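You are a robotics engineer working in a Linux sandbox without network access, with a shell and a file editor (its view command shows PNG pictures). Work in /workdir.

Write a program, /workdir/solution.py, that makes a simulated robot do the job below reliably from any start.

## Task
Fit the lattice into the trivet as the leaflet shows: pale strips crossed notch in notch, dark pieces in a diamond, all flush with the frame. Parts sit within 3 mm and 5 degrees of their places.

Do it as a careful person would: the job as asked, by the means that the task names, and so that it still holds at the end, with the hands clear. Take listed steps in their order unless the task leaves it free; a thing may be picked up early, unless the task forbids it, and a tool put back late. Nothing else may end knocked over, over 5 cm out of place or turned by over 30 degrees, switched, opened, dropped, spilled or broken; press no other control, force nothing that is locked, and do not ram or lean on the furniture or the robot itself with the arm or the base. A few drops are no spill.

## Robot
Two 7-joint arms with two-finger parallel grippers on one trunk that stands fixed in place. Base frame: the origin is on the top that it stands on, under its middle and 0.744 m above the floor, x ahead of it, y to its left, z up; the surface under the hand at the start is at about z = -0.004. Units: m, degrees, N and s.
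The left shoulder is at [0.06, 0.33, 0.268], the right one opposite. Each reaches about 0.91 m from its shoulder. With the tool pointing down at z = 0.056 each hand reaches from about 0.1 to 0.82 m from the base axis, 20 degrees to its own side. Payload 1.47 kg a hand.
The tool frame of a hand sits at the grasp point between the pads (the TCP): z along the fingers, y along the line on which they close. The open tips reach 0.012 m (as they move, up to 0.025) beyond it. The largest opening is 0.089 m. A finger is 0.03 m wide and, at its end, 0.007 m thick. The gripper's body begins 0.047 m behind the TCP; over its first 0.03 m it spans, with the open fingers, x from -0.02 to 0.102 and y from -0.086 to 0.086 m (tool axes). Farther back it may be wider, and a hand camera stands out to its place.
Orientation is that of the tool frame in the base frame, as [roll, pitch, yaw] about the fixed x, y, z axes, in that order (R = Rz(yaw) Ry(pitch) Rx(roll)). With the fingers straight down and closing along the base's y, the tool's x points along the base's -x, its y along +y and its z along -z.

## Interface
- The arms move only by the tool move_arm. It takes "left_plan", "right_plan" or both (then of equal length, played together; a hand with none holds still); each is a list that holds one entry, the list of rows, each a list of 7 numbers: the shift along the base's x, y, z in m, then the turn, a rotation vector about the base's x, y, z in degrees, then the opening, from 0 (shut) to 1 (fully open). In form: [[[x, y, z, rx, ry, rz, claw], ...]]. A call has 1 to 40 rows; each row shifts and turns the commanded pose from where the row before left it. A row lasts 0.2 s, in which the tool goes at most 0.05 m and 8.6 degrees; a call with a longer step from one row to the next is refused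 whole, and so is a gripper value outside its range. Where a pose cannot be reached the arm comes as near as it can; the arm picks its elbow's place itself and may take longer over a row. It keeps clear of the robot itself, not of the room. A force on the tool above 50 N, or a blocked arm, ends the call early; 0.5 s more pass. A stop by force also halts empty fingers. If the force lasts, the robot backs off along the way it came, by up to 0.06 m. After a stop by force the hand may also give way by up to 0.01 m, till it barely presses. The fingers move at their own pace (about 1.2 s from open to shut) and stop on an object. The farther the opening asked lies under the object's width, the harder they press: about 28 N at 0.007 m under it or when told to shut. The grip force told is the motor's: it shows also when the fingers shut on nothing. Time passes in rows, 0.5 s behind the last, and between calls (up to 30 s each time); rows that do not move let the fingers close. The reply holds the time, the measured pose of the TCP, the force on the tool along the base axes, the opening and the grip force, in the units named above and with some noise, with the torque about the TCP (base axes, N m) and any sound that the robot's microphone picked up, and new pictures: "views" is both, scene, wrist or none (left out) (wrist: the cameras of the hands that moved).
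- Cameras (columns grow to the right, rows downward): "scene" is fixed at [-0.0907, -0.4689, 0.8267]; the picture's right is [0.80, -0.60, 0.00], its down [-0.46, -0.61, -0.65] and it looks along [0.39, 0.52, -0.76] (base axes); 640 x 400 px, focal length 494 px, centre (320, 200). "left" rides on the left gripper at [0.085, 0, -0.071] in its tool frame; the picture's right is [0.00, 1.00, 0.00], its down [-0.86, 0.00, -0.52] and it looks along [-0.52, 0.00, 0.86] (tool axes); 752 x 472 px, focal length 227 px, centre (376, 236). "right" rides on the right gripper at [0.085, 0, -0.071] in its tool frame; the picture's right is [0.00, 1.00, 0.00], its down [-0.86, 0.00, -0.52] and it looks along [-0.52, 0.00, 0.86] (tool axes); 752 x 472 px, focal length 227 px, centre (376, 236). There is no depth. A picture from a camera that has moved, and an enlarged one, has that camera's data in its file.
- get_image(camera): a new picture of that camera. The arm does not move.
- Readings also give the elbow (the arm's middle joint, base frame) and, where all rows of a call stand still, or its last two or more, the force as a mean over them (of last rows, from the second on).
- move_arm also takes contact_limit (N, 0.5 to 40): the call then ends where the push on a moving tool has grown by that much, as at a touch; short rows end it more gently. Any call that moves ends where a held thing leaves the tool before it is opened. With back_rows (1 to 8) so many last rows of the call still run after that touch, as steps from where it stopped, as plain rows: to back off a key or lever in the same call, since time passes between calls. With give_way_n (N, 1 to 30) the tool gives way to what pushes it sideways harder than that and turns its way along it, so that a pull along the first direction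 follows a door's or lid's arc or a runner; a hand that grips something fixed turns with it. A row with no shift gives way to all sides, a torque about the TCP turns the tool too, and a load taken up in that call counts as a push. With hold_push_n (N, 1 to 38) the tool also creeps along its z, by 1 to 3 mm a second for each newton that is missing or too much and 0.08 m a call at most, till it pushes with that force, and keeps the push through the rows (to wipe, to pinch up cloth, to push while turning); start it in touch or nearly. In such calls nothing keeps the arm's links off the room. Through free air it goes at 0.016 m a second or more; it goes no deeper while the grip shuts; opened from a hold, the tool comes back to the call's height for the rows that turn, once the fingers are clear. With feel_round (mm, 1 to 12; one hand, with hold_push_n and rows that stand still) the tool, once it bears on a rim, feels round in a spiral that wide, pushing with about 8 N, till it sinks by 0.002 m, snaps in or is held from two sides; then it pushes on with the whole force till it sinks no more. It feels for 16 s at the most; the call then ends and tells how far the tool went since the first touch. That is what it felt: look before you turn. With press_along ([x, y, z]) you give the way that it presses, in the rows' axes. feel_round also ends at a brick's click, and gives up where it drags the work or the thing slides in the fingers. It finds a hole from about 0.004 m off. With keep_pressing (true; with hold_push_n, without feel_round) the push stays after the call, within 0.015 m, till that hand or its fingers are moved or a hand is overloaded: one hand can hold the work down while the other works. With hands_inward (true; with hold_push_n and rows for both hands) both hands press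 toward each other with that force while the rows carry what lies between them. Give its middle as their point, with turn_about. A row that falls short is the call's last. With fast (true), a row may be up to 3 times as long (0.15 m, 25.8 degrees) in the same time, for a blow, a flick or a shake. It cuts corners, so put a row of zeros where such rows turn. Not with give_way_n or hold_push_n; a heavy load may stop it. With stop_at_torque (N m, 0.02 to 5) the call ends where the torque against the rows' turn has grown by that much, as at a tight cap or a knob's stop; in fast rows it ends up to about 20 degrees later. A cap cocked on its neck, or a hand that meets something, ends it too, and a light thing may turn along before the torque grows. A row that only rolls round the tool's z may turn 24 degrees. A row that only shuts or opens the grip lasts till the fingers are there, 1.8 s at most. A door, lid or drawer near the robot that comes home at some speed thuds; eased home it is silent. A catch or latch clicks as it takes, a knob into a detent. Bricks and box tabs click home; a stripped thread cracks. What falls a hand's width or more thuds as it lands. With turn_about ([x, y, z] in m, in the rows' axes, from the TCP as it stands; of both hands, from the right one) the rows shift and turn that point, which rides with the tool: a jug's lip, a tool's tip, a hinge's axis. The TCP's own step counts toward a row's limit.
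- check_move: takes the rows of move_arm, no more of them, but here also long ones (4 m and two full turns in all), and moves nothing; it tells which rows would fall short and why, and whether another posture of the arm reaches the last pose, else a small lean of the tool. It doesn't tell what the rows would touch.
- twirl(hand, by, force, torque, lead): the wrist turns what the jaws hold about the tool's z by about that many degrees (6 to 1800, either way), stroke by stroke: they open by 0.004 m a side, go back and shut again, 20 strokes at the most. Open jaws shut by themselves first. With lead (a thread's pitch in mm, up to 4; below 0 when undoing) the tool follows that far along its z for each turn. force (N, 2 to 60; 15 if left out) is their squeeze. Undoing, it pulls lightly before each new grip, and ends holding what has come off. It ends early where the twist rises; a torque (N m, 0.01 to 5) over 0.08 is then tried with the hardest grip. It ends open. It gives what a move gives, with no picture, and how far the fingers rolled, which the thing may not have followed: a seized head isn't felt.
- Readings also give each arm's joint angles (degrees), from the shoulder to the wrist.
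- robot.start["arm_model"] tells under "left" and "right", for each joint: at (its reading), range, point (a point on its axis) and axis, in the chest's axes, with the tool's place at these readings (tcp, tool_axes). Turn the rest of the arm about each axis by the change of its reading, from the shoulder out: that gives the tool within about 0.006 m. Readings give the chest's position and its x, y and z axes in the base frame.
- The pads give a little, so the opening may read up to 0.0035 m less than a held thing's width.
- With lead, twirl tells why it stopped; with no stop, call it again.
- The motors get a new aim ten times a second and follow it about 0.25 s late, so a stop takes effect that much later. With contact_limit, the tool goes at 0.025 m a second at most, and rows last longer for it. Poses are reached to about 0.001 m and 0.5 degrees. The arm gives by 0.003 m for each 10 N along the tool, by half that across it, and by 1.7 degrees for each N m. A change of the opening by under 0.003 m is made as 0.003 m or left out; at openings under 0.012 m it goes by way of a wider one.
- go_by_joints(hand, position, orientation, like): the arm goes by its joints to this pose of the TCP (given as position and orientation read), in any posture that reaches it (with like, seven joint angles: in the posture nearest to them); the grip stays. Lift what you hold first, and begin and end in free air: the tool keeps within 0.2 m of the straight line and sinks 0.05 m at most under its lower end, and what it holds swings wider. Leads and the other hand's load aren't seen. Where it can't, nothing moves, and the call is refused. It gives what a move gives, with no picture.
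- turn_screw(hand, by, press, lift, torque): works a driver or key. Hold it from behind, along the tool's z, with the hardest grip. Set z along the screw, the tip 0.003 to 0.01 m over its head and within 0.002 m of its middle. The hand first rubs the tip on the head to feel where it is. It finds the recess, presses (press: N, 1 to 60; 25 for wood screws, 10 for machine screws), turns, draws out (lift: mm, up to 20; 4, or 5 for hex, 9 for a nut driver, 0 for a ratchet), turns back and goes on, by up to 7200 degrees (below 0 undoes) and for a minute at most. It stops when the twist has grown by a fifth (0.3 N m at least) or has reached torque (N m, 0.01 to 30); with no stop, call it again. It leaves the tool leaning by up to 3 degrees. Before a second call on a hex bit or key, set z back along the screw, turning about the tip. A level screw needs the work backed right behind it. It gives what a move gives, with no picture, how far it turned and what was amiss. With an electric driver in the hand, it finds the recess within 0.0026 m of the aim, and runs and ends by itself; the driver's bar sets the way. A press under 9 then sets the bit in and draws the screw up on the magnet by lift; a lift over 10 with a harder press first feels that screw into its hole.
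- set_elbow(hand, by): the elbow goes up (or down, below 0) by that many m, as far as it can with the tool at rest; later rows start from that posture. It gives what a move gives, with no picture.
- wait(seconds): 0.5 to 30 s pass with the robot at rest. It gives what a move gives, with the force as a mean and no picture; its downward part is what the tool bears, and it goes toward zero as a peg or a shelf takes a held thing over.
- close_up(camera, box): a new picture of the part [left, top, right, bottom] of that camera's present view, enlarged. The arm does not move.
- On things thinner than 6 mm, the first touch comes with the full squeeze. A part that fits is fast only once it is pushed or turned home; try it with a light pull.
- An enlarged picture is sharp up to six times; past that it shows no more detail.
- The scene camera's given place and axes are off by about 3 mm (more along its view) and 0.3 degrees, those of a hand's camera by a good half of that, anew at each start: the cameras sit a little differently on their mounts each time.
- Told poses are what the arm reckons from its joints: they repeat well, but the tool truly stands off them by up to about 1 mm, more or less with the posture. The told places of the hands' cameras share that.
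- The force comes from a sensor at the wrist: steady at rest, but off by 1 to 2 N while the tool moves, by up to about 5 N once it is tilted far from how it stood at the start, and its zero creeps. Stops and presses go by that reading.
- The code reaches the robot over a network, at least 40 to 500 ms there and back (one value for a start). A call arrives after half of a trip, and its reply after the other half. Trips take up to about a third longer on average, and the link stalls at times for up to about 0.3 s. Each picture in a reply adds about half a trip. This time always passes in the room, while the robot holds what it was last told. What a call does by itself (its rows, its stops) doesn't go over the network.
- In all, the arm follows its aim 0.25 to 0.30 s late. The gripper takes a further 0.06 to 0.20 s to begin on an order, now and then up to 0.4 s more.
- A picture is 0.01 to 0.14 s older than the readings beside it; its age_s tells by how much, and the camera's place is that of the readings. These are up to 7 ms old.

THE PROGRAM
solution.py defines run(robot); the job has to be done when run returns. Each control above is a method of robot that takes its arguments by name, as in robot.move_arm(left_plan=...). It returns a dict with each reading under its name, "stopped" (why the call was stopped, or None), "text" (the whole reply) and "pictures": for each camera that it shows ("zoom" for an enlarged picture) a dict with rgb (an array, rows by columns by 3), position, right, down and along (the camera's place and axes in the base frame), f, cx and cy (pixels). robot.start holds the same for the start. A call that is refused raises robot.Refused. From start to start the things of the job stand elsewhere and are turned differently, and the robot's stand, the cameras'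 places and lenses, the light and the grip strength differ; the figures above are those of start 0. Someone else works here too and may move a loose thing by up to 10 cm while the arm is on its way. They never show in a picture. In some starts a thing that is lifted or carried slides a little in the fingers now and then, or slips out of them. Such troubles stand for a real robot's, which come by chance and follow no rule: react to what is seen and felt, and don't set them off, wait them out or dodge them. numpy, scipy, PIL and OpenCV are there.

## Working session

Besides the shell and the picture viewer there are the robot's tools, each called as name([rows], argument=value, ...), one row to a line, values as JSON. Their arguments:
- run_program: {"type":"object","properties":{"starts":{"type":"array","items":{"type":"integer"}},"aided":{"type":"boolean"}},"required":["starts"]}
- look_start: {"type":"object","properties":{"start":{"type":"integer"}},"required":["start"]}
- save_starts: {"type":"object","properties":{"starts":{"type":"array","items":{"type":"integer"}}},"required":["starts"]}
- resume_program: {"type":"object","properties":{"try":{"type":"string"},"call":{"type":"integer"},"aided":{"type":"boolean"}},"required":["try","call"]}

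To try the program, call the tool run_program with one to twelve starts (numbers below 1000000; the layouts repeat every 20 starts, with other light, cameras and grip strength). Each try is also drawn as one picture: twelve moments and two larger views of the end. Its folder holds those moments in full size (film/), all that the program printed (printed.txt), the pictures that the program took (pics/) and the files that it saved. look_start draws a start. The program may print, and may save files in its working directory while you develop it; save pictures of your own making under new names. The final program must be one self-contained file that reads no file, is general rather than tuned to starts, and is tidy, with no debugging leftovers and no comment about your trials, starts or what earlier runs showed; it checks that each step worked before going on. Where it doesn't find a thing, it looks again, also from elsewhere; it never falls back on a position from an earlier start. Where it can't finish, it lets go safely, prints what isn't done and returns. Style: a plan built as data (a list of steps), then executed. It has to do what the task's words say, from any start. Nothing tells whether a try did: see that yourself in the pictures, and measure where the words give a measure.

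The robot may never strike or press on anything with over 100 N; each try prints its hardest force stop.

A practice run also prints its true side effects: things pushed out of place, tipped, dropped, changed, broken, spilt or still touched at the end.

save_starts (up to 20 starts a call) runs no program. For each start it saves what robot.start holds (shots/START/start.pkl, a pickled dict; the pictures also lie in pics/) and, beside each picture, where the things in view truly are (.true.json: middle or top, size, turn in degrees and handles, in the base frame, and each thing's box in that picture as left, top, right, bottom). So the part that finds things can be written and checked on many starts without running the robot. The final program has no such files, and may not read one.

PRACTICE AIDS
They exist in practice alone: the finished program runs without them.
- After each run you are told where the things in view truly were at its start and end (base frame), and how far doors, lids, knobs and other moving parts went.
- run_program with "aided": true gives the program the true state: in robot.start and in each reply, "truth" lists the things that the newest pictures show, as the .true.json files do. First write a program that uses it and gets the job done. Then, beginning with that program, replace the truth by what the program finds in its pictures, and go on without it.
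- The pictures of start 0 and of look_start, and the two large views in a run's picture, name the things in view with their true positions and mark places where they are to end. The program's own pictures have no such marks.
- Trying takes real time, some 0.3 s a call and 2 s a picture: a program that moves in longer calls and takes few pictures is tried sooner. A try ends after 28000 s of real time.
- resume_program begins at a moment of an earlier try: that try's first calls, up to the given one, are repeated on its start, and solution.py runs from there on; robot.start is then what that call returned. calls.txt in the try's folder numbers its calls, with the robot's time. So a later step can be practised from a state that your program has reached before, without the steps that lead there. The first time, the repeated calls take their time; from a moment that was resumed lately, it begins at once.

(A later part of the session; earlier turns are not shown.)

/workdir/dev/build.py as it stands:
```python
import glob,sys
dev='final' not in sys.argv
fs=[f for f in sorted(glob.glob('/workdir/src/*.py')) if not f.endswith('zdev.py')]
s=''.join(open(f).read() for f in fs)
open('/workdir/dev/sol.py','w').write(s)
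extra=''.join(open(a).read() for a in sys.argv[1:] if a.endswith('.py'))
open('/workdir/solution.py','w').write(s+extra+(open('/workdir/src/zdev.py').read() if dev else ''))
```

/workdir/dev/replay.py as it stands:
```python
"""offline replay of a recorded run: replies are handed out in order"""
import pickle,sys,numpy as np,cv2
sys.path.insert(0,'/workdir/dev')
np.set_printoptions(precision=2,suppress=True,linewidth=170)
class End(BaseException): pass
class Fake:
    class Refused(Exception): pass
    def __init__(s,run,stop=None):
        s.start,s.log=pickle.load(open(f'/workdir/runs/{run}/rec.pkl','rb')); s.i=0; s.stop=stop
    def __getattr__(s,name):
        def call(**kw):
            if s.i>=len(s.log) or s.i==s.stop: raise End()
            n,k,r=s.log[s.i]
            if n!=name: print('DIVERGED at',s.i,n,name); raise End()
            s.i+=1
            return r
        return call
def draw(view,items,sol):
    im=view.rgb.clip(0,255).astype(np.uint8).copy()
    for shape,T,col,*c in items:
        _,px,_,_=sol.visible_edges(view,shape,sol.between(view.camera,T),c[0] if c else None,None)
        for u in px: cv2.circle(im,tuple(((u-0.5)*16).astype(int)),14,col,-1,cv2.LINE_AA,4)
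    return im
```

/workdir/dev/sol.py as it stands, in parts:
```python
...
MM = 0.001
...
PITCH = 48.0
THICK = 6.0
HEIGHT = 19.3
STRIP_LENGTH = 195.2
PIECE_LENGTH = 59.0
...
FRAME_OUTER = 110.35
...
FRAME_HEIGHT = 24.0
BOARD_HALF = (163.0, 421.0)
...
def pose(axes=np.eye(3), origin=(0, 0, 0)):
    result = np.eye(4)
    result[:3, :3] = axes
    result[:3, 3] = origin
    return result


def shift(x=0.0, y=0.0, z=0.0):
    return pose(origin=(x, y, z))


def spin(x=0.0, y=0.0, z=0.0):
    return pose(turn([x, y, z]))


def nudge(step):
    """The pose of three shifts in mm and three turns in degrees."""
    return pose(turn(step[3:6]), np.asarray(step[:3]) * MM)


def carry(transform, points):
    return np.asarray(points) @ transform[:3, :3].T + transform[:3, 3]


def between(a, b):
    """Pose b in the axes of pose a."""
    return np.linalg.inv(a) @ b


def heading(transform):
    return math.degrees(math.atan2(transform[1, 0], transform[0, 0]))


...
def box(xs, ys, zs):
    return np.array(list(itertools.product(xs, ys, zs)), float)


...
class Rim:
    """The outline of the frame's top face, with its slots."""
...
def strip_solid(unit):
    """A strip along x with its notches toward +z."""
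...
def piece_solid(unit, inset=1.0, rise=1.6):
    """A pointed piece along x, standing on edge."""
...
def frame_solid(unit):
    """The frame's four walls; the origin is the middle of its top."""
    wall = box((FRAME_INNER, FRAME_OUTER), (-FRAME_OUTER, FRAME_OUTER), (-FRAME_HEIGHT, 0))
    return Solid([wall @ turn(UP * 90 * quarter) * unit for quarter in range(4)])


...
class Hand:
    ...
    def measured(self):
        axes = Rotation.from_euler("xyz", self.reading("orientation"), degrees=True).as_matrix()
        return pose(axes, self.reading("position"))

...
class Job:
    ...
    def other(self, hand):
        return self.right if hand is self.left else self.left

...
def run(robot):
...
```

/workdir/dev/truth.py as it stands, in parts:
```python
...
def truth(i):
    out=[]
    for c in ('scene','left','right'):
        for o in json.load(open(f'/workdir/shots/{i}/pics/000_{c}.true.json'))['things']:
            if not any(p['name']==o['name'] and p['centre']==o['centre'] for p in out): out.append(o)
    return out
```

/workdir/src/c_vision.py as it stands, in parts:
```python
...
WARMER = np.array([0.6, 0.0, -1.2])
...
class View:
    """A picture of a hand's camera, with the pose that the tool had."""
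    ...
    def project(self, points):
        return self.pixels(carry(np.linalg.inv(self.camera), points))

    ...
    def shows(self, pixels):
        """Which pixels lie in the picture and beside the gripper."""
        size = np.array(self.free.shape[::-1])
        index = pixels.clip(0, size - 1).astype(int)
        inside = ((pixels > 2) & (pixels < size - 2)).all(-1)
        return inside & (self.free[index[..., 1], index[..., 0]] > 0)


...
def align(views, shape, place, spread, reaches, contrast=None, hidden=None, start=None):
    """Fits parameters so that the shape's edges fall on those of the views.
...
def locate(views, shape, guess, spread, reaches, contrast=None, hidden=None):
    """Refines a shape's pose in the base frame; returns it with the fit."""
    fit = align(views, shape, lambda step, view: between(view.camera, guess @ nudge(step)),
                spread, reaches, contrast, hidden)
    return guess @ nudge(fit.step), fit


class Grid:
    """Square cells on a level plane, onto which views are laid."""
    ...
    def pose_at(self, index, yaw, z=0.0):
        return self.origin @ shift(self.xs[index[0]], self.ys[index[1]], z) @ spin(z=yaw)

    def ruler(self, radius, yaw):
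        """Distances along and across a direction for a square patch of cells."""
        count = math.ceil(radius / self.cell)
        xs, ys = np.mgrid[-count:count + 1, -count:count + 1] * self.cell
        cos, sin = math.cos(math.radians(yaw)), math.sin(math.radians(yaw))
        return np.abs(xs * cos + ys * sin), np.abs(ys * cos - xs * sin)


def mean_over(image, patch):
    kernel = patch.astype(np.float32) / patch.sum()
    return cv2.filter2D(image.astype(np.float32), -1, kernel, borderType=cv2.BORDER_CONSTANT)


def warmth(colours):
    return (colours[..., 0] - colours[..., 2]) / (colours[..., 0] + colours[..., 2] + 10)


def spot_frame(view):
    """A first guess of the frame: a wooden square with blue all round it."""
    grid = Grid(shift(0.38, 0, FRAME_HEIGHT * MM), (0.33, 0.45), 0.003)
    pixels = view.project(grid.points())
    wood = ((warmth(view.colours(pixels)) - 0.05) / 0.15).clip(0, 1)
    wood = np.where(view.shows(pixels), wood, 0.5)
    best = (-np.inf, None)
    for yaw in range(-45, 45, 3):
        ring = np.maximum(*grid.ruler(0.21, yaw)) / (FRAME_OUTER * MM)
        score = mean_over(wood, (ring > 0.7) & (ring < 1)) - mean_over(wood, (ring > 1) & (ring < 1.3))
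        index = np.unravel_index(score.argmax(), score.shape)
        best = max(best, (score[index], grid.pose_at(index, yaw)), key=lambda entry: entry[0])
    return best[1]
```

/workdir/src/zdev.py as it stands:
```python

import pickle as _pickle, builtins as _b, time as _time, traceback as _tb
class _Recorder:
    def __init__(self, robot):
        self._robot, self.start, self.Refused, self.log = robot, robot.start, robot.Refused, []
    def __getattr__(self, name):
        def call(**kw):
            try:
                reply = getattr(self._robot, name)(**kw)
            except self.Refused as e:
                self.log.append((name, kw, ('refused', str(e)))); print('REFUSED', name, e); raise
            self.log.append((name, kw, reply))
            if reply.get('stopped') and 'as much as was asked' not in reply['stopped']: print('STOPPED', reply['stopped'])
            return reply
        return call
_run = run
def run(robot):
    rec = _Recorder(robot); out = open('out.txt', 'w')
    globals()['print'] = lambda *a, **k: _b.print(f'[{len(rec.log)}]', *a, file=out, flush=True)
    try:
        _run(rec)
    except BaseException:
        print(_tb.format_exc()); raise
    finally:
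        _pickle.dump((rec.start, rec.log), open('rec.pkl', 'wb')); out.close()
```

View /tmp/a.png

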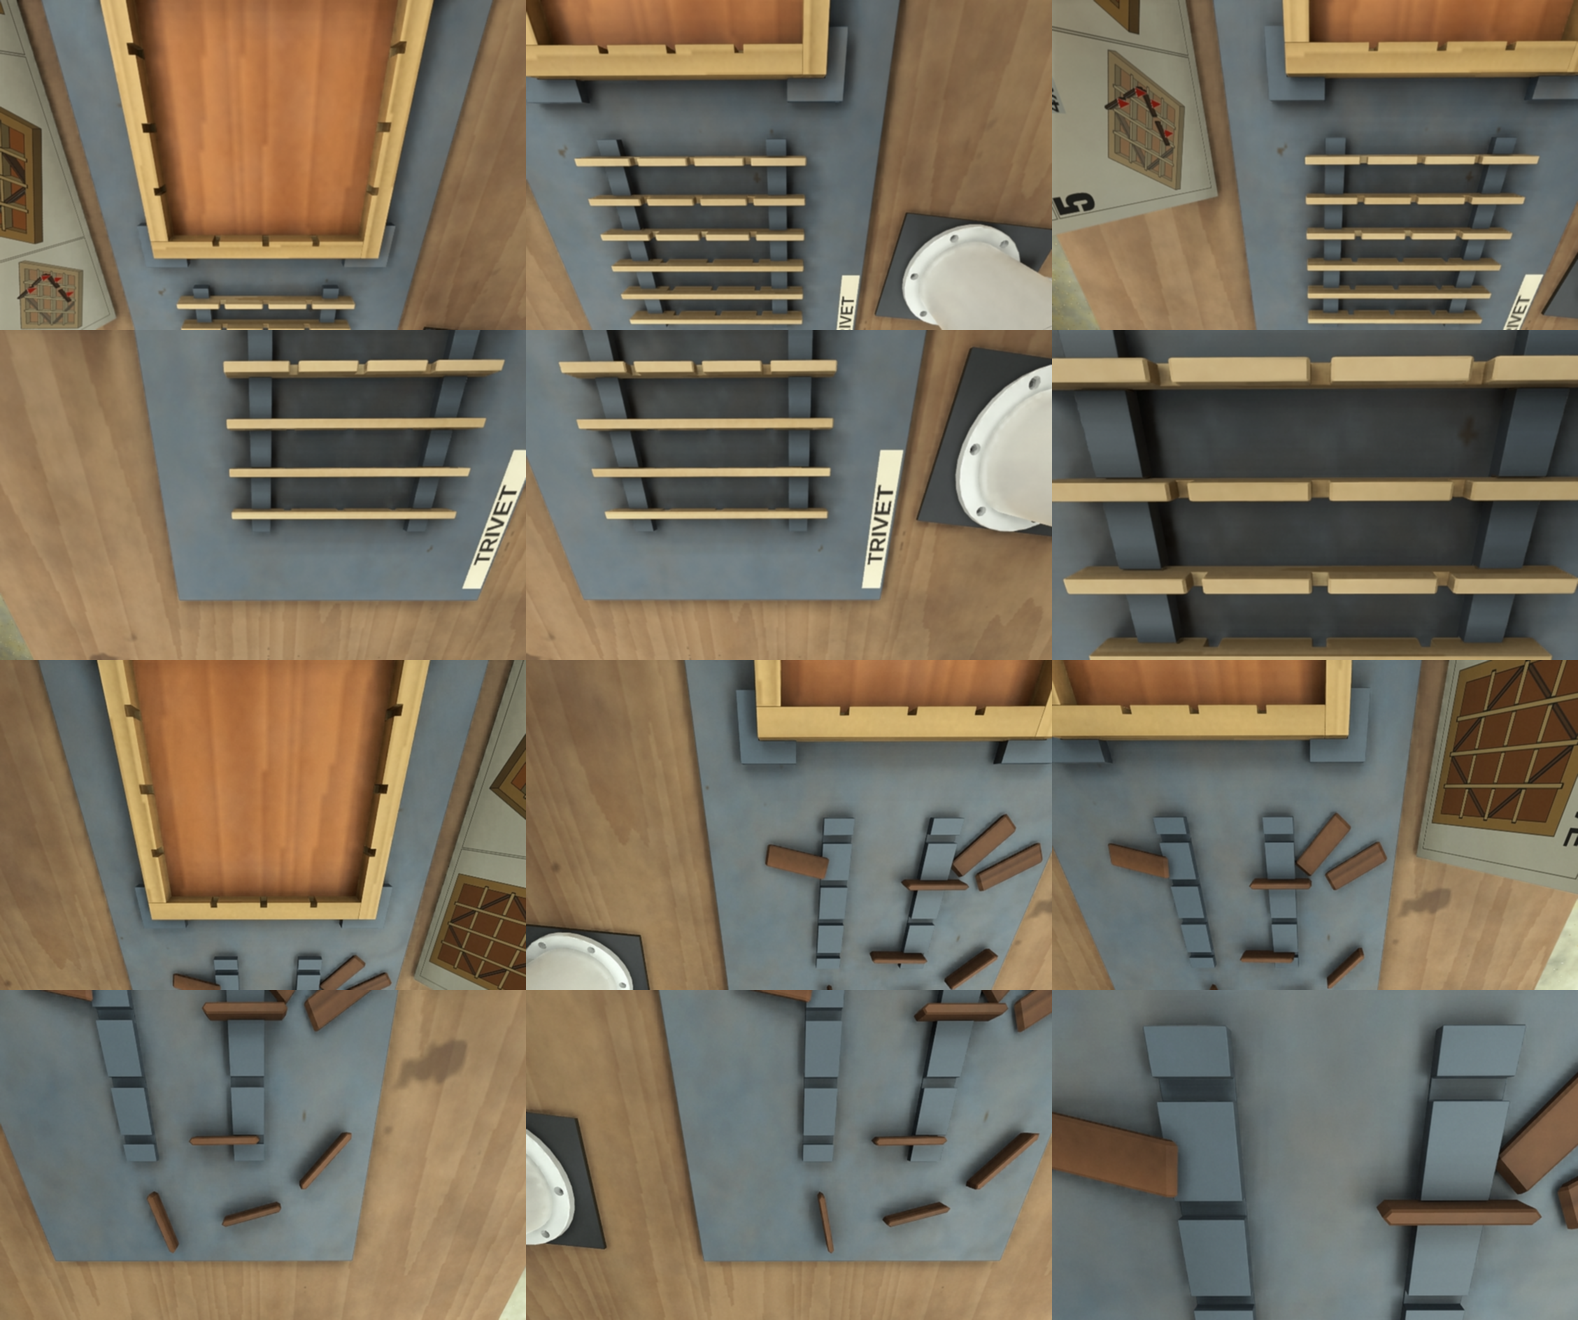

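```bash
cd /workdir; cat > src/c_world.py <<'E'

# ---------------------------------------------------------------- the kit and its loose parts

@dataclass(eq=False)
class Part:
    """A strip or a piece; its pose is in the frame's axes."""
    kind: str
    place: np.ndarray
    support: float = 1.0

    @property
    def upright(self):
        return abs(self.place[2, 2]) > 0.8


class Kit:
    """The models of the kit's parts at the size that was measured."""

    def __init__(self, unit):
        self.unit = unit
        self.rim = Rim(unit)
        self.walls = frame_solid(unit)
        self.solid = {"strip": strip_solid(unit), "piece": piece_solid(unit)}
        self.half_length = {"strip": STRIP_LENGTH / 2 * unit, "piece": PIECE_LENGTH / 2 * unit}
        self.half_height = HEIGHT / 2 * unit
        self.half_thick = THICK / 2 * unit
        self.board = -FRAME_HEIGHT * unit

    def before_board(self, points, eye):
        """Which points (in the frame's axes) are seen against the bare board."""
        flat = points.reshape(-1, 3)
        rays = flat - eye

        def landing(z):
            return np.abs(eye + rays * ((z - eye[2]) / rays[:, 2:]))[:, :2] / self.unit

        clear = (landing(self.board) < np.array(BOARD_HALF) - 2).all(1)
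        for z in np.linspace(self.board, 0, 4):
            clear &= landing(z).max(1) > FRAME_OUTER + 1.5
        return clear.reshape(points.shape[:-1])

    def spine(self, part):
        half = self.half_length[part.kind] - self.half_thick
        return carry(part.place, np.outer(np.linspace(-half, half, round(half / MM)), [1, 0, 0]))

    def overlap(self, part, other):
        """Whether two parts claim the same room."""
        inside = np.abs(carry(np.linalg.inv(other.place), self.spine(part)))
        room = np.array([self.half_length[other.kind], self.half_thick, self.half_height]) + 3 * MM
        return (inside < room).all(1).mean() > 0.3


def wood_on_board(kit, frame, views, grid, height):
    """Per cell, whether all views that could see the board through it see wood instead."""
    points = grid.points(kit.board + height)
    wood = np.full(points.shape[:2], np.nan)
    for view in views:
        pixels = view.project(carry(frame, points))
        usable = view.shows(pixels) & kit.before_board(points, between(frame, view.camera)[:3, 3])
        if usable.sum() > 500:
            warm = warmth(view.colours(pixels))
            share = ((warm - np.percentile(warm[usable], 35) - 0.07) / 0.12).clip(0, 1)
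            wood = np.fmin(wood, np.where(usable, share, np.nan))
    return wood


def bar_peaks(grid, wood, half_length, half_width):
    """Cells and directions at which a bar of that size stands out, best first."""
    filled, outside = np.nan_to_num(wood, nan=0.3), np.nan_to_num(wood, nan=0.0)
    best, best_yaw = np.zeros(wood.shape), np.zeros(wood.shape)
    for yaw in np.arange(0, 180, 0.15 / half_length):
        along, across = grid.ruler(half_length + 0.015, yaw)
        core = (along < half_length - 2 * MM) & (across < half_width - MM)
        sides = (along < half_length) & (np.abs(across - half_width - 4.5 * MM) < 2 * MM)
        ends = (np.abs(along - half_length - 5 * MM) < 3 * MM) & (across < half_width)
        weights = core / core.sum(), 0.55 * sides / sides.sum() + 0.25 * ends / ends.sum()
        score = correlate(filled, weights[0]) - correlate(outside, weights[1])
        best_yaw[score > best] = yaw
        best = np.maximum(best, score)
    peaks = np.argwhere((best > 0.45) & (best >= cv2.dilate(best, np.ones((7, 7)))))
    return [(index, best_yaw[tuple(index)]) for index in sorted(peaks, key=lambda index: -best[tuple(index)])]


def outline_fit(kit, frame, views, part, spread, reaches):
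    """The part after fitting its outline against the board."""
    to_frame = np.linalg.inv(frame)

    def hidden(points, eye):
        return ~kit.before_board(carry(to_frame, points), carry(to_frame, eye))

    found, fit = locate(views, kit.solid[part.kind], frame @ part.place, spread, reaches, WARMER, hidden)
    return Part(part.kind, to_frame @ found, fit.support if fit.seen > 25 else 0.0)


def with_notches_right(kit, frame, views, strip):
    """The strip's pose, turned over if its notches are on the other edge."""
    def gaps(side):
        points = box((-PITCH, 0, PITCH), (0,), (side * (HEIGHT / 2 - 1.5),))[:, None] + box((0, -9, 9), (0,), (0,))
        changes = []
        for view in views:
            pixels = view.project(carry(frame @ strip.place, points * kit.unit))
            colours = view.colours(pixels)
            change = np.linalg.norm(colours[:, 1:] - colours[:, :1], axis=2).min(1) / colours[:, 1:].mean((1, 2))
            changes += list(change[view.shows(pixels).all(1)])
        return np.median(changes) if changes else 0.0

    if strip.upright:
        top = np.sign(strip.place[2, 2])
        right = (gaps(top) > 0.15) == (top > 0)
    else:
        right = gaps(1) > gaps(-1)
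    return strip if right else Part("strip", strip.place @ spin(x=180), strip.support)


def parts_on_board(kit, frame, views, middle, half):
    """The strips and pieces that the views show on the board, within a rectangle."""
    grid = Grid(shift(*middle), half, 1.5 * MM)
    stances = [(kit.half_thick, kit.half_height, np.eye(4), [3, 3, 2, 1, 3, 4]),
               (kit.half_height, kit.half_thick, spin(x=90), [3, 3, 3, 6, 4, 8])]
    woods = [wood_on_board(kit, frame, views, grid, 1.6 * half_height) for _, half_height, _, _ in stances]
    parts = []
    for kind in ("strip", "piece"):
        candidates = []
        for wood, (half_width, half_height, stance, spread) in zip(woods, stances):
            for index, yaw in bar_peaks(grid, wood, kit.half_length[kind], half_width)[:24]:
                part = Part(kind, grid.pose_at(index, yaw, kit.board + half_height + MM) @ stance)
                if any(kit.overlap(part, other) for other in parts + candidates if other.support > 0.85):
                    continue
                part = outline_fit(kit, frame, views, part, spread, (5, 4, 3, 2))
                if kind == "strip":
                    part = with_notches_right(kit, frame, views, part)
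                candidates.append(outline_fit(kit, frame, views, part, spread, (2, 1.5, 1)))
        for part in sorted(candidates, key=lambda part: -part.support):
            if part.support > 0.55 and not any(kit.overlap(part, other) for other in parts):
                parts.append(part)
    return parts

E
python3 - <<'E'
s=open('/workdir/src/c_vision.py').read()
s=s.replace('''def mean_over(image, patch):
    kernel = patch.astype(np.float32) / patch.sum()
    return cv2.filter2D(image.astype(np.float32), -1, kernel, borderType=cv2.BORDER_CONSTANT)
''','''def correlate(image, weights):
    return cv2.filter2D(image.astype(np.float32), -1, weights.astype(np.float32), borderType=cv2.BORDER_CONSTANT)
''')
s=s.replace('''        score = mean_over(wood, (ring > 0.7) & (ring < 1)) - mean_over(wood, (ring > 1) & (ring < 1.3))
''','''        inside, around = (ring > 0.7) & (ring < 1), (ring > 1) & (ring < 1.3)
        score = correlate(wood, inside / inside.sum() - around / around.sum())
''')
open('/workdir/src/c_vision.py','w').write(s)
E
python3 dev/build.py; cat > /tmp/t.py <<'E'
import sys,time; sys.path.insert(0,'/workdir/dev')
from replay import *; import sol; from mont import mont; from truth import truth
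from sol import *
views=[]
old=sol.View.__init__
def init(s,*a): old(s,*a); views.append(s)
sol.View.__init__=init
sol.print=lambda *a:None
for st,unit in ((4,1.0448e-3),(1,0.9745e-3)):
    views.clear(); sol.run(Fake(f'009_start{st}'))
    kit=Kit(unit); T=truth(st)
    for V,sg in ((views[5:12],1),(views[17:24],-1)):
        fr=V[0].hand.frame; t=time.time()
        parts=parts_on_board(kit,fr,V[:5],(0,sg*0.21),(0.18,0.23)); print('time',round(time.time()-t,1))
        for p in parts:
            W=fr@p.place; o=min(T,key=lambda o:np.linalg.norm(np.array(o['centre'])-W[:3,3]))
            def place(step,view): return between(view.camera,W@nudge(step))@pose(np.diag(1+step[6:9]/np.array([STRIP_LENGTH if p.kind=='strip' else PIECE_LENGTH,THICK,HEIGHT])))
            f=align(V,kit.solid[p.kind],place,[1,1,1,.2,1,1,2,2,2],(1,1,.7,.7),WARMER,lambda P,e:~kit.before_board(carry(np.linalg.inv(fr),P),carry(np.linalg.inv(fr),e)))
            print(p.kind,round(p.support,2),(W[:3,3]-o['centre'])*1e3,round((heading(W)-o['yaw']+90)%180-90,1),'tilt',round(np.degrees(np.arccos(W[2,2])),1),o['tilt'],'z',round((p.place[2,3]-kit.board)/unit,1),'dims',f.step[6:])
E
python3 /tmp/t.py
```

```text
time 5.3
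strip 0.73 [ 0.24 -1.56  0.07] 0.2 tilt 174.7 180 z 11.0 dims [-0.33 -0.11 -2.3 ]
strip 0.73 [ 0.5  -0.23  3.53] 0.3 tilt 174.2 180 z 14.3 dims [-0.59  0.34 -0.75]
strip 0.72 [ 0.91 -0.06  2.44] 0.2 tilt 174.7 180 z 13.2 dims [-0.25  0.31 -0.53]
strip 0.64 [ 0.32 -0.99  5.07] 0.2 tilt 0.0 0 z 15.7 dims [-0.48 -0.05  2.89]
strip 0.61 [ 1.04 -0.57  3.17] 0.3 tilt 6.1 0 z 13.9 dims [-0.26  0.19  1.34]
piece 0.56 [-70.55  -9.06  -1.45] 0.2 tilt 3.0 0 z 9.5 dims [ 0.7  -0.43  0.78]
piece 0.55 [73.05  6.1  -0.31] 0.8 tilt 2.1 0 z 10.6 dims [ 1.21 -0.72  2.03]
time 3.3
piece 0.99 [ 0.7  -0.38  1.36] -0.6 tilt 0.6 0 z 10.4 dims [-0.05 -0.36  0.59]
piece 0.95 [0.54 0.61 0.92] -0.4 tilt 86.5 92 z 8.0 dims [ 0.3  -0.51 -0.02]
piece 0.92 [-0.06  0.39  1.02] -0.3 tilt 0.8 0 z 10.0 dims [-0.32  0.06  0.56]
piece 0.8 [ 0.22 -0.23  0.84] -0.4 tilt 91.2 90 z 3.2 dims [-0.66  0.92 -0.18]
piece 0.77 [-0.61 -0.41  0.59] -0.4 tilt 3.6 3 z 11.6 dims [-0.04 -0.03 -0.28]
piece 0.76 [-0.02 -0.02  1.65] -0.4 tilt 90.5 90 z 4.0 dims [-0.44  0.99 -0.04]
piece 0.72 [-0.15 -0.82  0.55] 0.0 tilt 0.7 0 z 9.6 dims [-0.29 -0.24  0.12]
piece 0.72 [ 0.23 -0.3   1.3 ] -0.5 tilt 0.7 0 z 12.2 dims [ 0.58  0.09 -0.74]
time 4.6
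strip 0.74 [ 0.51 -0.55  2.46] 0.1 tilt 174.7 180 z 14.2 dims [-0.28  0.02  0.24]
strip 0.73 [ 0.27 -1.45  4.98] 0.2 tilt 177.8 180 z 16.8 dims [-0.15 -0.04  1.99]
strip 0.68 [ 0.17 -0.51  1.59] 0.1 tilt 6.6 0 z 13.3 dims [0.17 0.26 1.12]
strip 0.63 [0.39 0.03 2.22] 0.0 tilt 3.7 0 z 14.0 dims [-1.07  0.33 -0.5 ]
strip 0.57 [-0.6  -0.51 -1.2 ] 0.2 tilt 172.5 180 z 10.5 dims [-0.98  0.54 -3.49]
strip 0.56 [-0.25 -0.34  5.  ] -0.5 tilt 4.4 0 z 14.8 dims [ 0.53  0.1  -0.94]
time 3.2
piece 0.93 [0.17 0.16 1.13] 0.0 tilt 0.4 0 z 11.4 dims [-0.82 -0.21  0.05]
piece 0.91 [ 0.41 -0.59  1.78] 0.3 tilt 0.6 0 z 12.1 dims [-0.48 -0.23  0.6 ]
piece 0.8 [ 0.35 -1.12 -0.42] -0.5 tilt 1.9 0 z 9.8 dims [ 0.54 -0.2   0.64]
piece 0.77 [0.81 0.44 0.81] -0.4 tilt 0.3 0 z 11.1 dims [-0.86  0.22 -0.65]
piece 0.77 [ 1.24 -0.2   1.28] -0.4 tilt 1.5 0 z 11.6 dims [ 0.6  -0.17 -1.37]
piece 0.72 [ 0.87 -0.35  1.95] 0.4 tilt 1.9 0 z 12.3 dims [-0.63 -0.27  0.  ]
piece 0.7 [0.61 0.13 1.13] 0.1 tilt 1.4 0 z 11.4 dims [-0.34  0.03  0.34]
piece 0.65 [1.31 0.17 2.25] 0.6 tilt 0.3 0 z 12.6 dims [ 0.26  0.31 -1.76]
```

```bash
cd /workdir && ls -la . src dev runs && wc -l src/*.py
```

```text
.:
total 72
drwxr-xr-x  8 agent agent  4096 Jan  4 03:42 .
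drwxr-xr-x 22 root  root   4096 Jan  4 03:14 ..
drwxr-xr-x  2 agent agent  4096 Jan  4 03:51 dev
drwxr-xr-x  2 agent agent  4096 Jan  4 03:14 pics
drwxr-xr-x 12 agent agent  4096 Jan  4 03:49 runs
drwxr-xr-x 28 agent agent  4096 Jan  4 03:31 shots
-rw-r--r--  1 agent agent 33655 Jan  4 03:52 solution.py
drwxr-xr-x  2 agent agent  4096 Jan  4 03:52 src
drwxr-xr-x  3 agent agent  4096 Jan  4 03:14 start0

dev:
total 68
drwxr-xr-x 2 agent agent  4096 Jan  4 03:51 .
drwxr-xr-x 8 agent agent  4096 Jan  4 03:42 ..
-rw-r--r-- 1 agent agent  4216 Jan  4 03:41 ba.py
-rw-r--r-- 1 agent agent   381 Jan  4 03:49 build.py
-rw-r--r-- 1 agent agent  1957 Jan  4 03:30 lib0.py
-rw-r--r-- 1 agent agent   546 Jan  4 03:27 mont.py
-rw-r--r-- 1 agent agent   997 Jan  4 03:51 replay.py
-rw-r--r-- 1 agent agent 32590 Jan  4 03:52 sol.py
-rw-r--r-- 1 agent agent   300 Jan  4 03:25 truth.py

runs:
total 48
drwxr-xr-x 12 agent agent 4096 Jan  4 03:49 .
drwxr-xr-x  8 agent agent 4096 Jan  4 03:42 ..
drwxr-xr-x  4 agent agent 4096 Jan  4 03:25 002_start0
drwxr-xr-x  4 agent agent 4096 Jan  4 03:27 003_start0
drwxr-xr-x  4 agent agent 4096 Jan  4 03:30 004_start0
drwxr-xr-x  4 agent agent 4096 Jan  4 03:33 006_start0
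drwxr-xr-x  4 agent agent 4096 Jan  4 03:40 007_start0
drwxr-xr-x  4 agent agent 4096 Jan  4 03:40 007_start10
drwxr-xr-x  4 agent agent 4096 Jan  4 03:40 007_start4
drwxr-xr-x  4 agent agent 4096 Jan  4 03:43 008_start0
drwxr-xr-x  4 agent agent 4096 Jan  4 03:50 009_start1
drwxr-xr-x  4 agent agent 4096 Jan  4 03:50 009_start4

src:
total 56
drwxr-xr-x 2 agent agent 4096 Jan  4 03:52 .
drwxr-xr-x 8 agent agent 4096 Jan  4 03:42 ..
-rw-r--r-- 1 agent agent 1175 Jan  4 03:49 a_head.py
-rw-r--r-- 1 agent agent 7048 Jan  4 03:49 b_geometry.py
-rw-r--r-- 1 agent agent 8349 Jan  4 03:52 c_vision.py
-rw-r--r-- 1 agent agent 6451 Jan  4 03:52 c_world.py
-rw-r--r-- 1 agent agent 5554 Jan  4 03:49 d_hand.py
-rw-r--r-- 1 agent agent 4013 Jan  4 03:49 e_job.py
-rw-r--r-- 1 agent agent 1065 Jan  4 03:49 zdev.py
   48 src/a_head.py
  177 src/b_geometry.py
  182 src/c_vision.py
  137 src/c_world.py
  121 src/d_hand.py
   90 src/e_job.py
   25 src/zdev.py
  780 total
```

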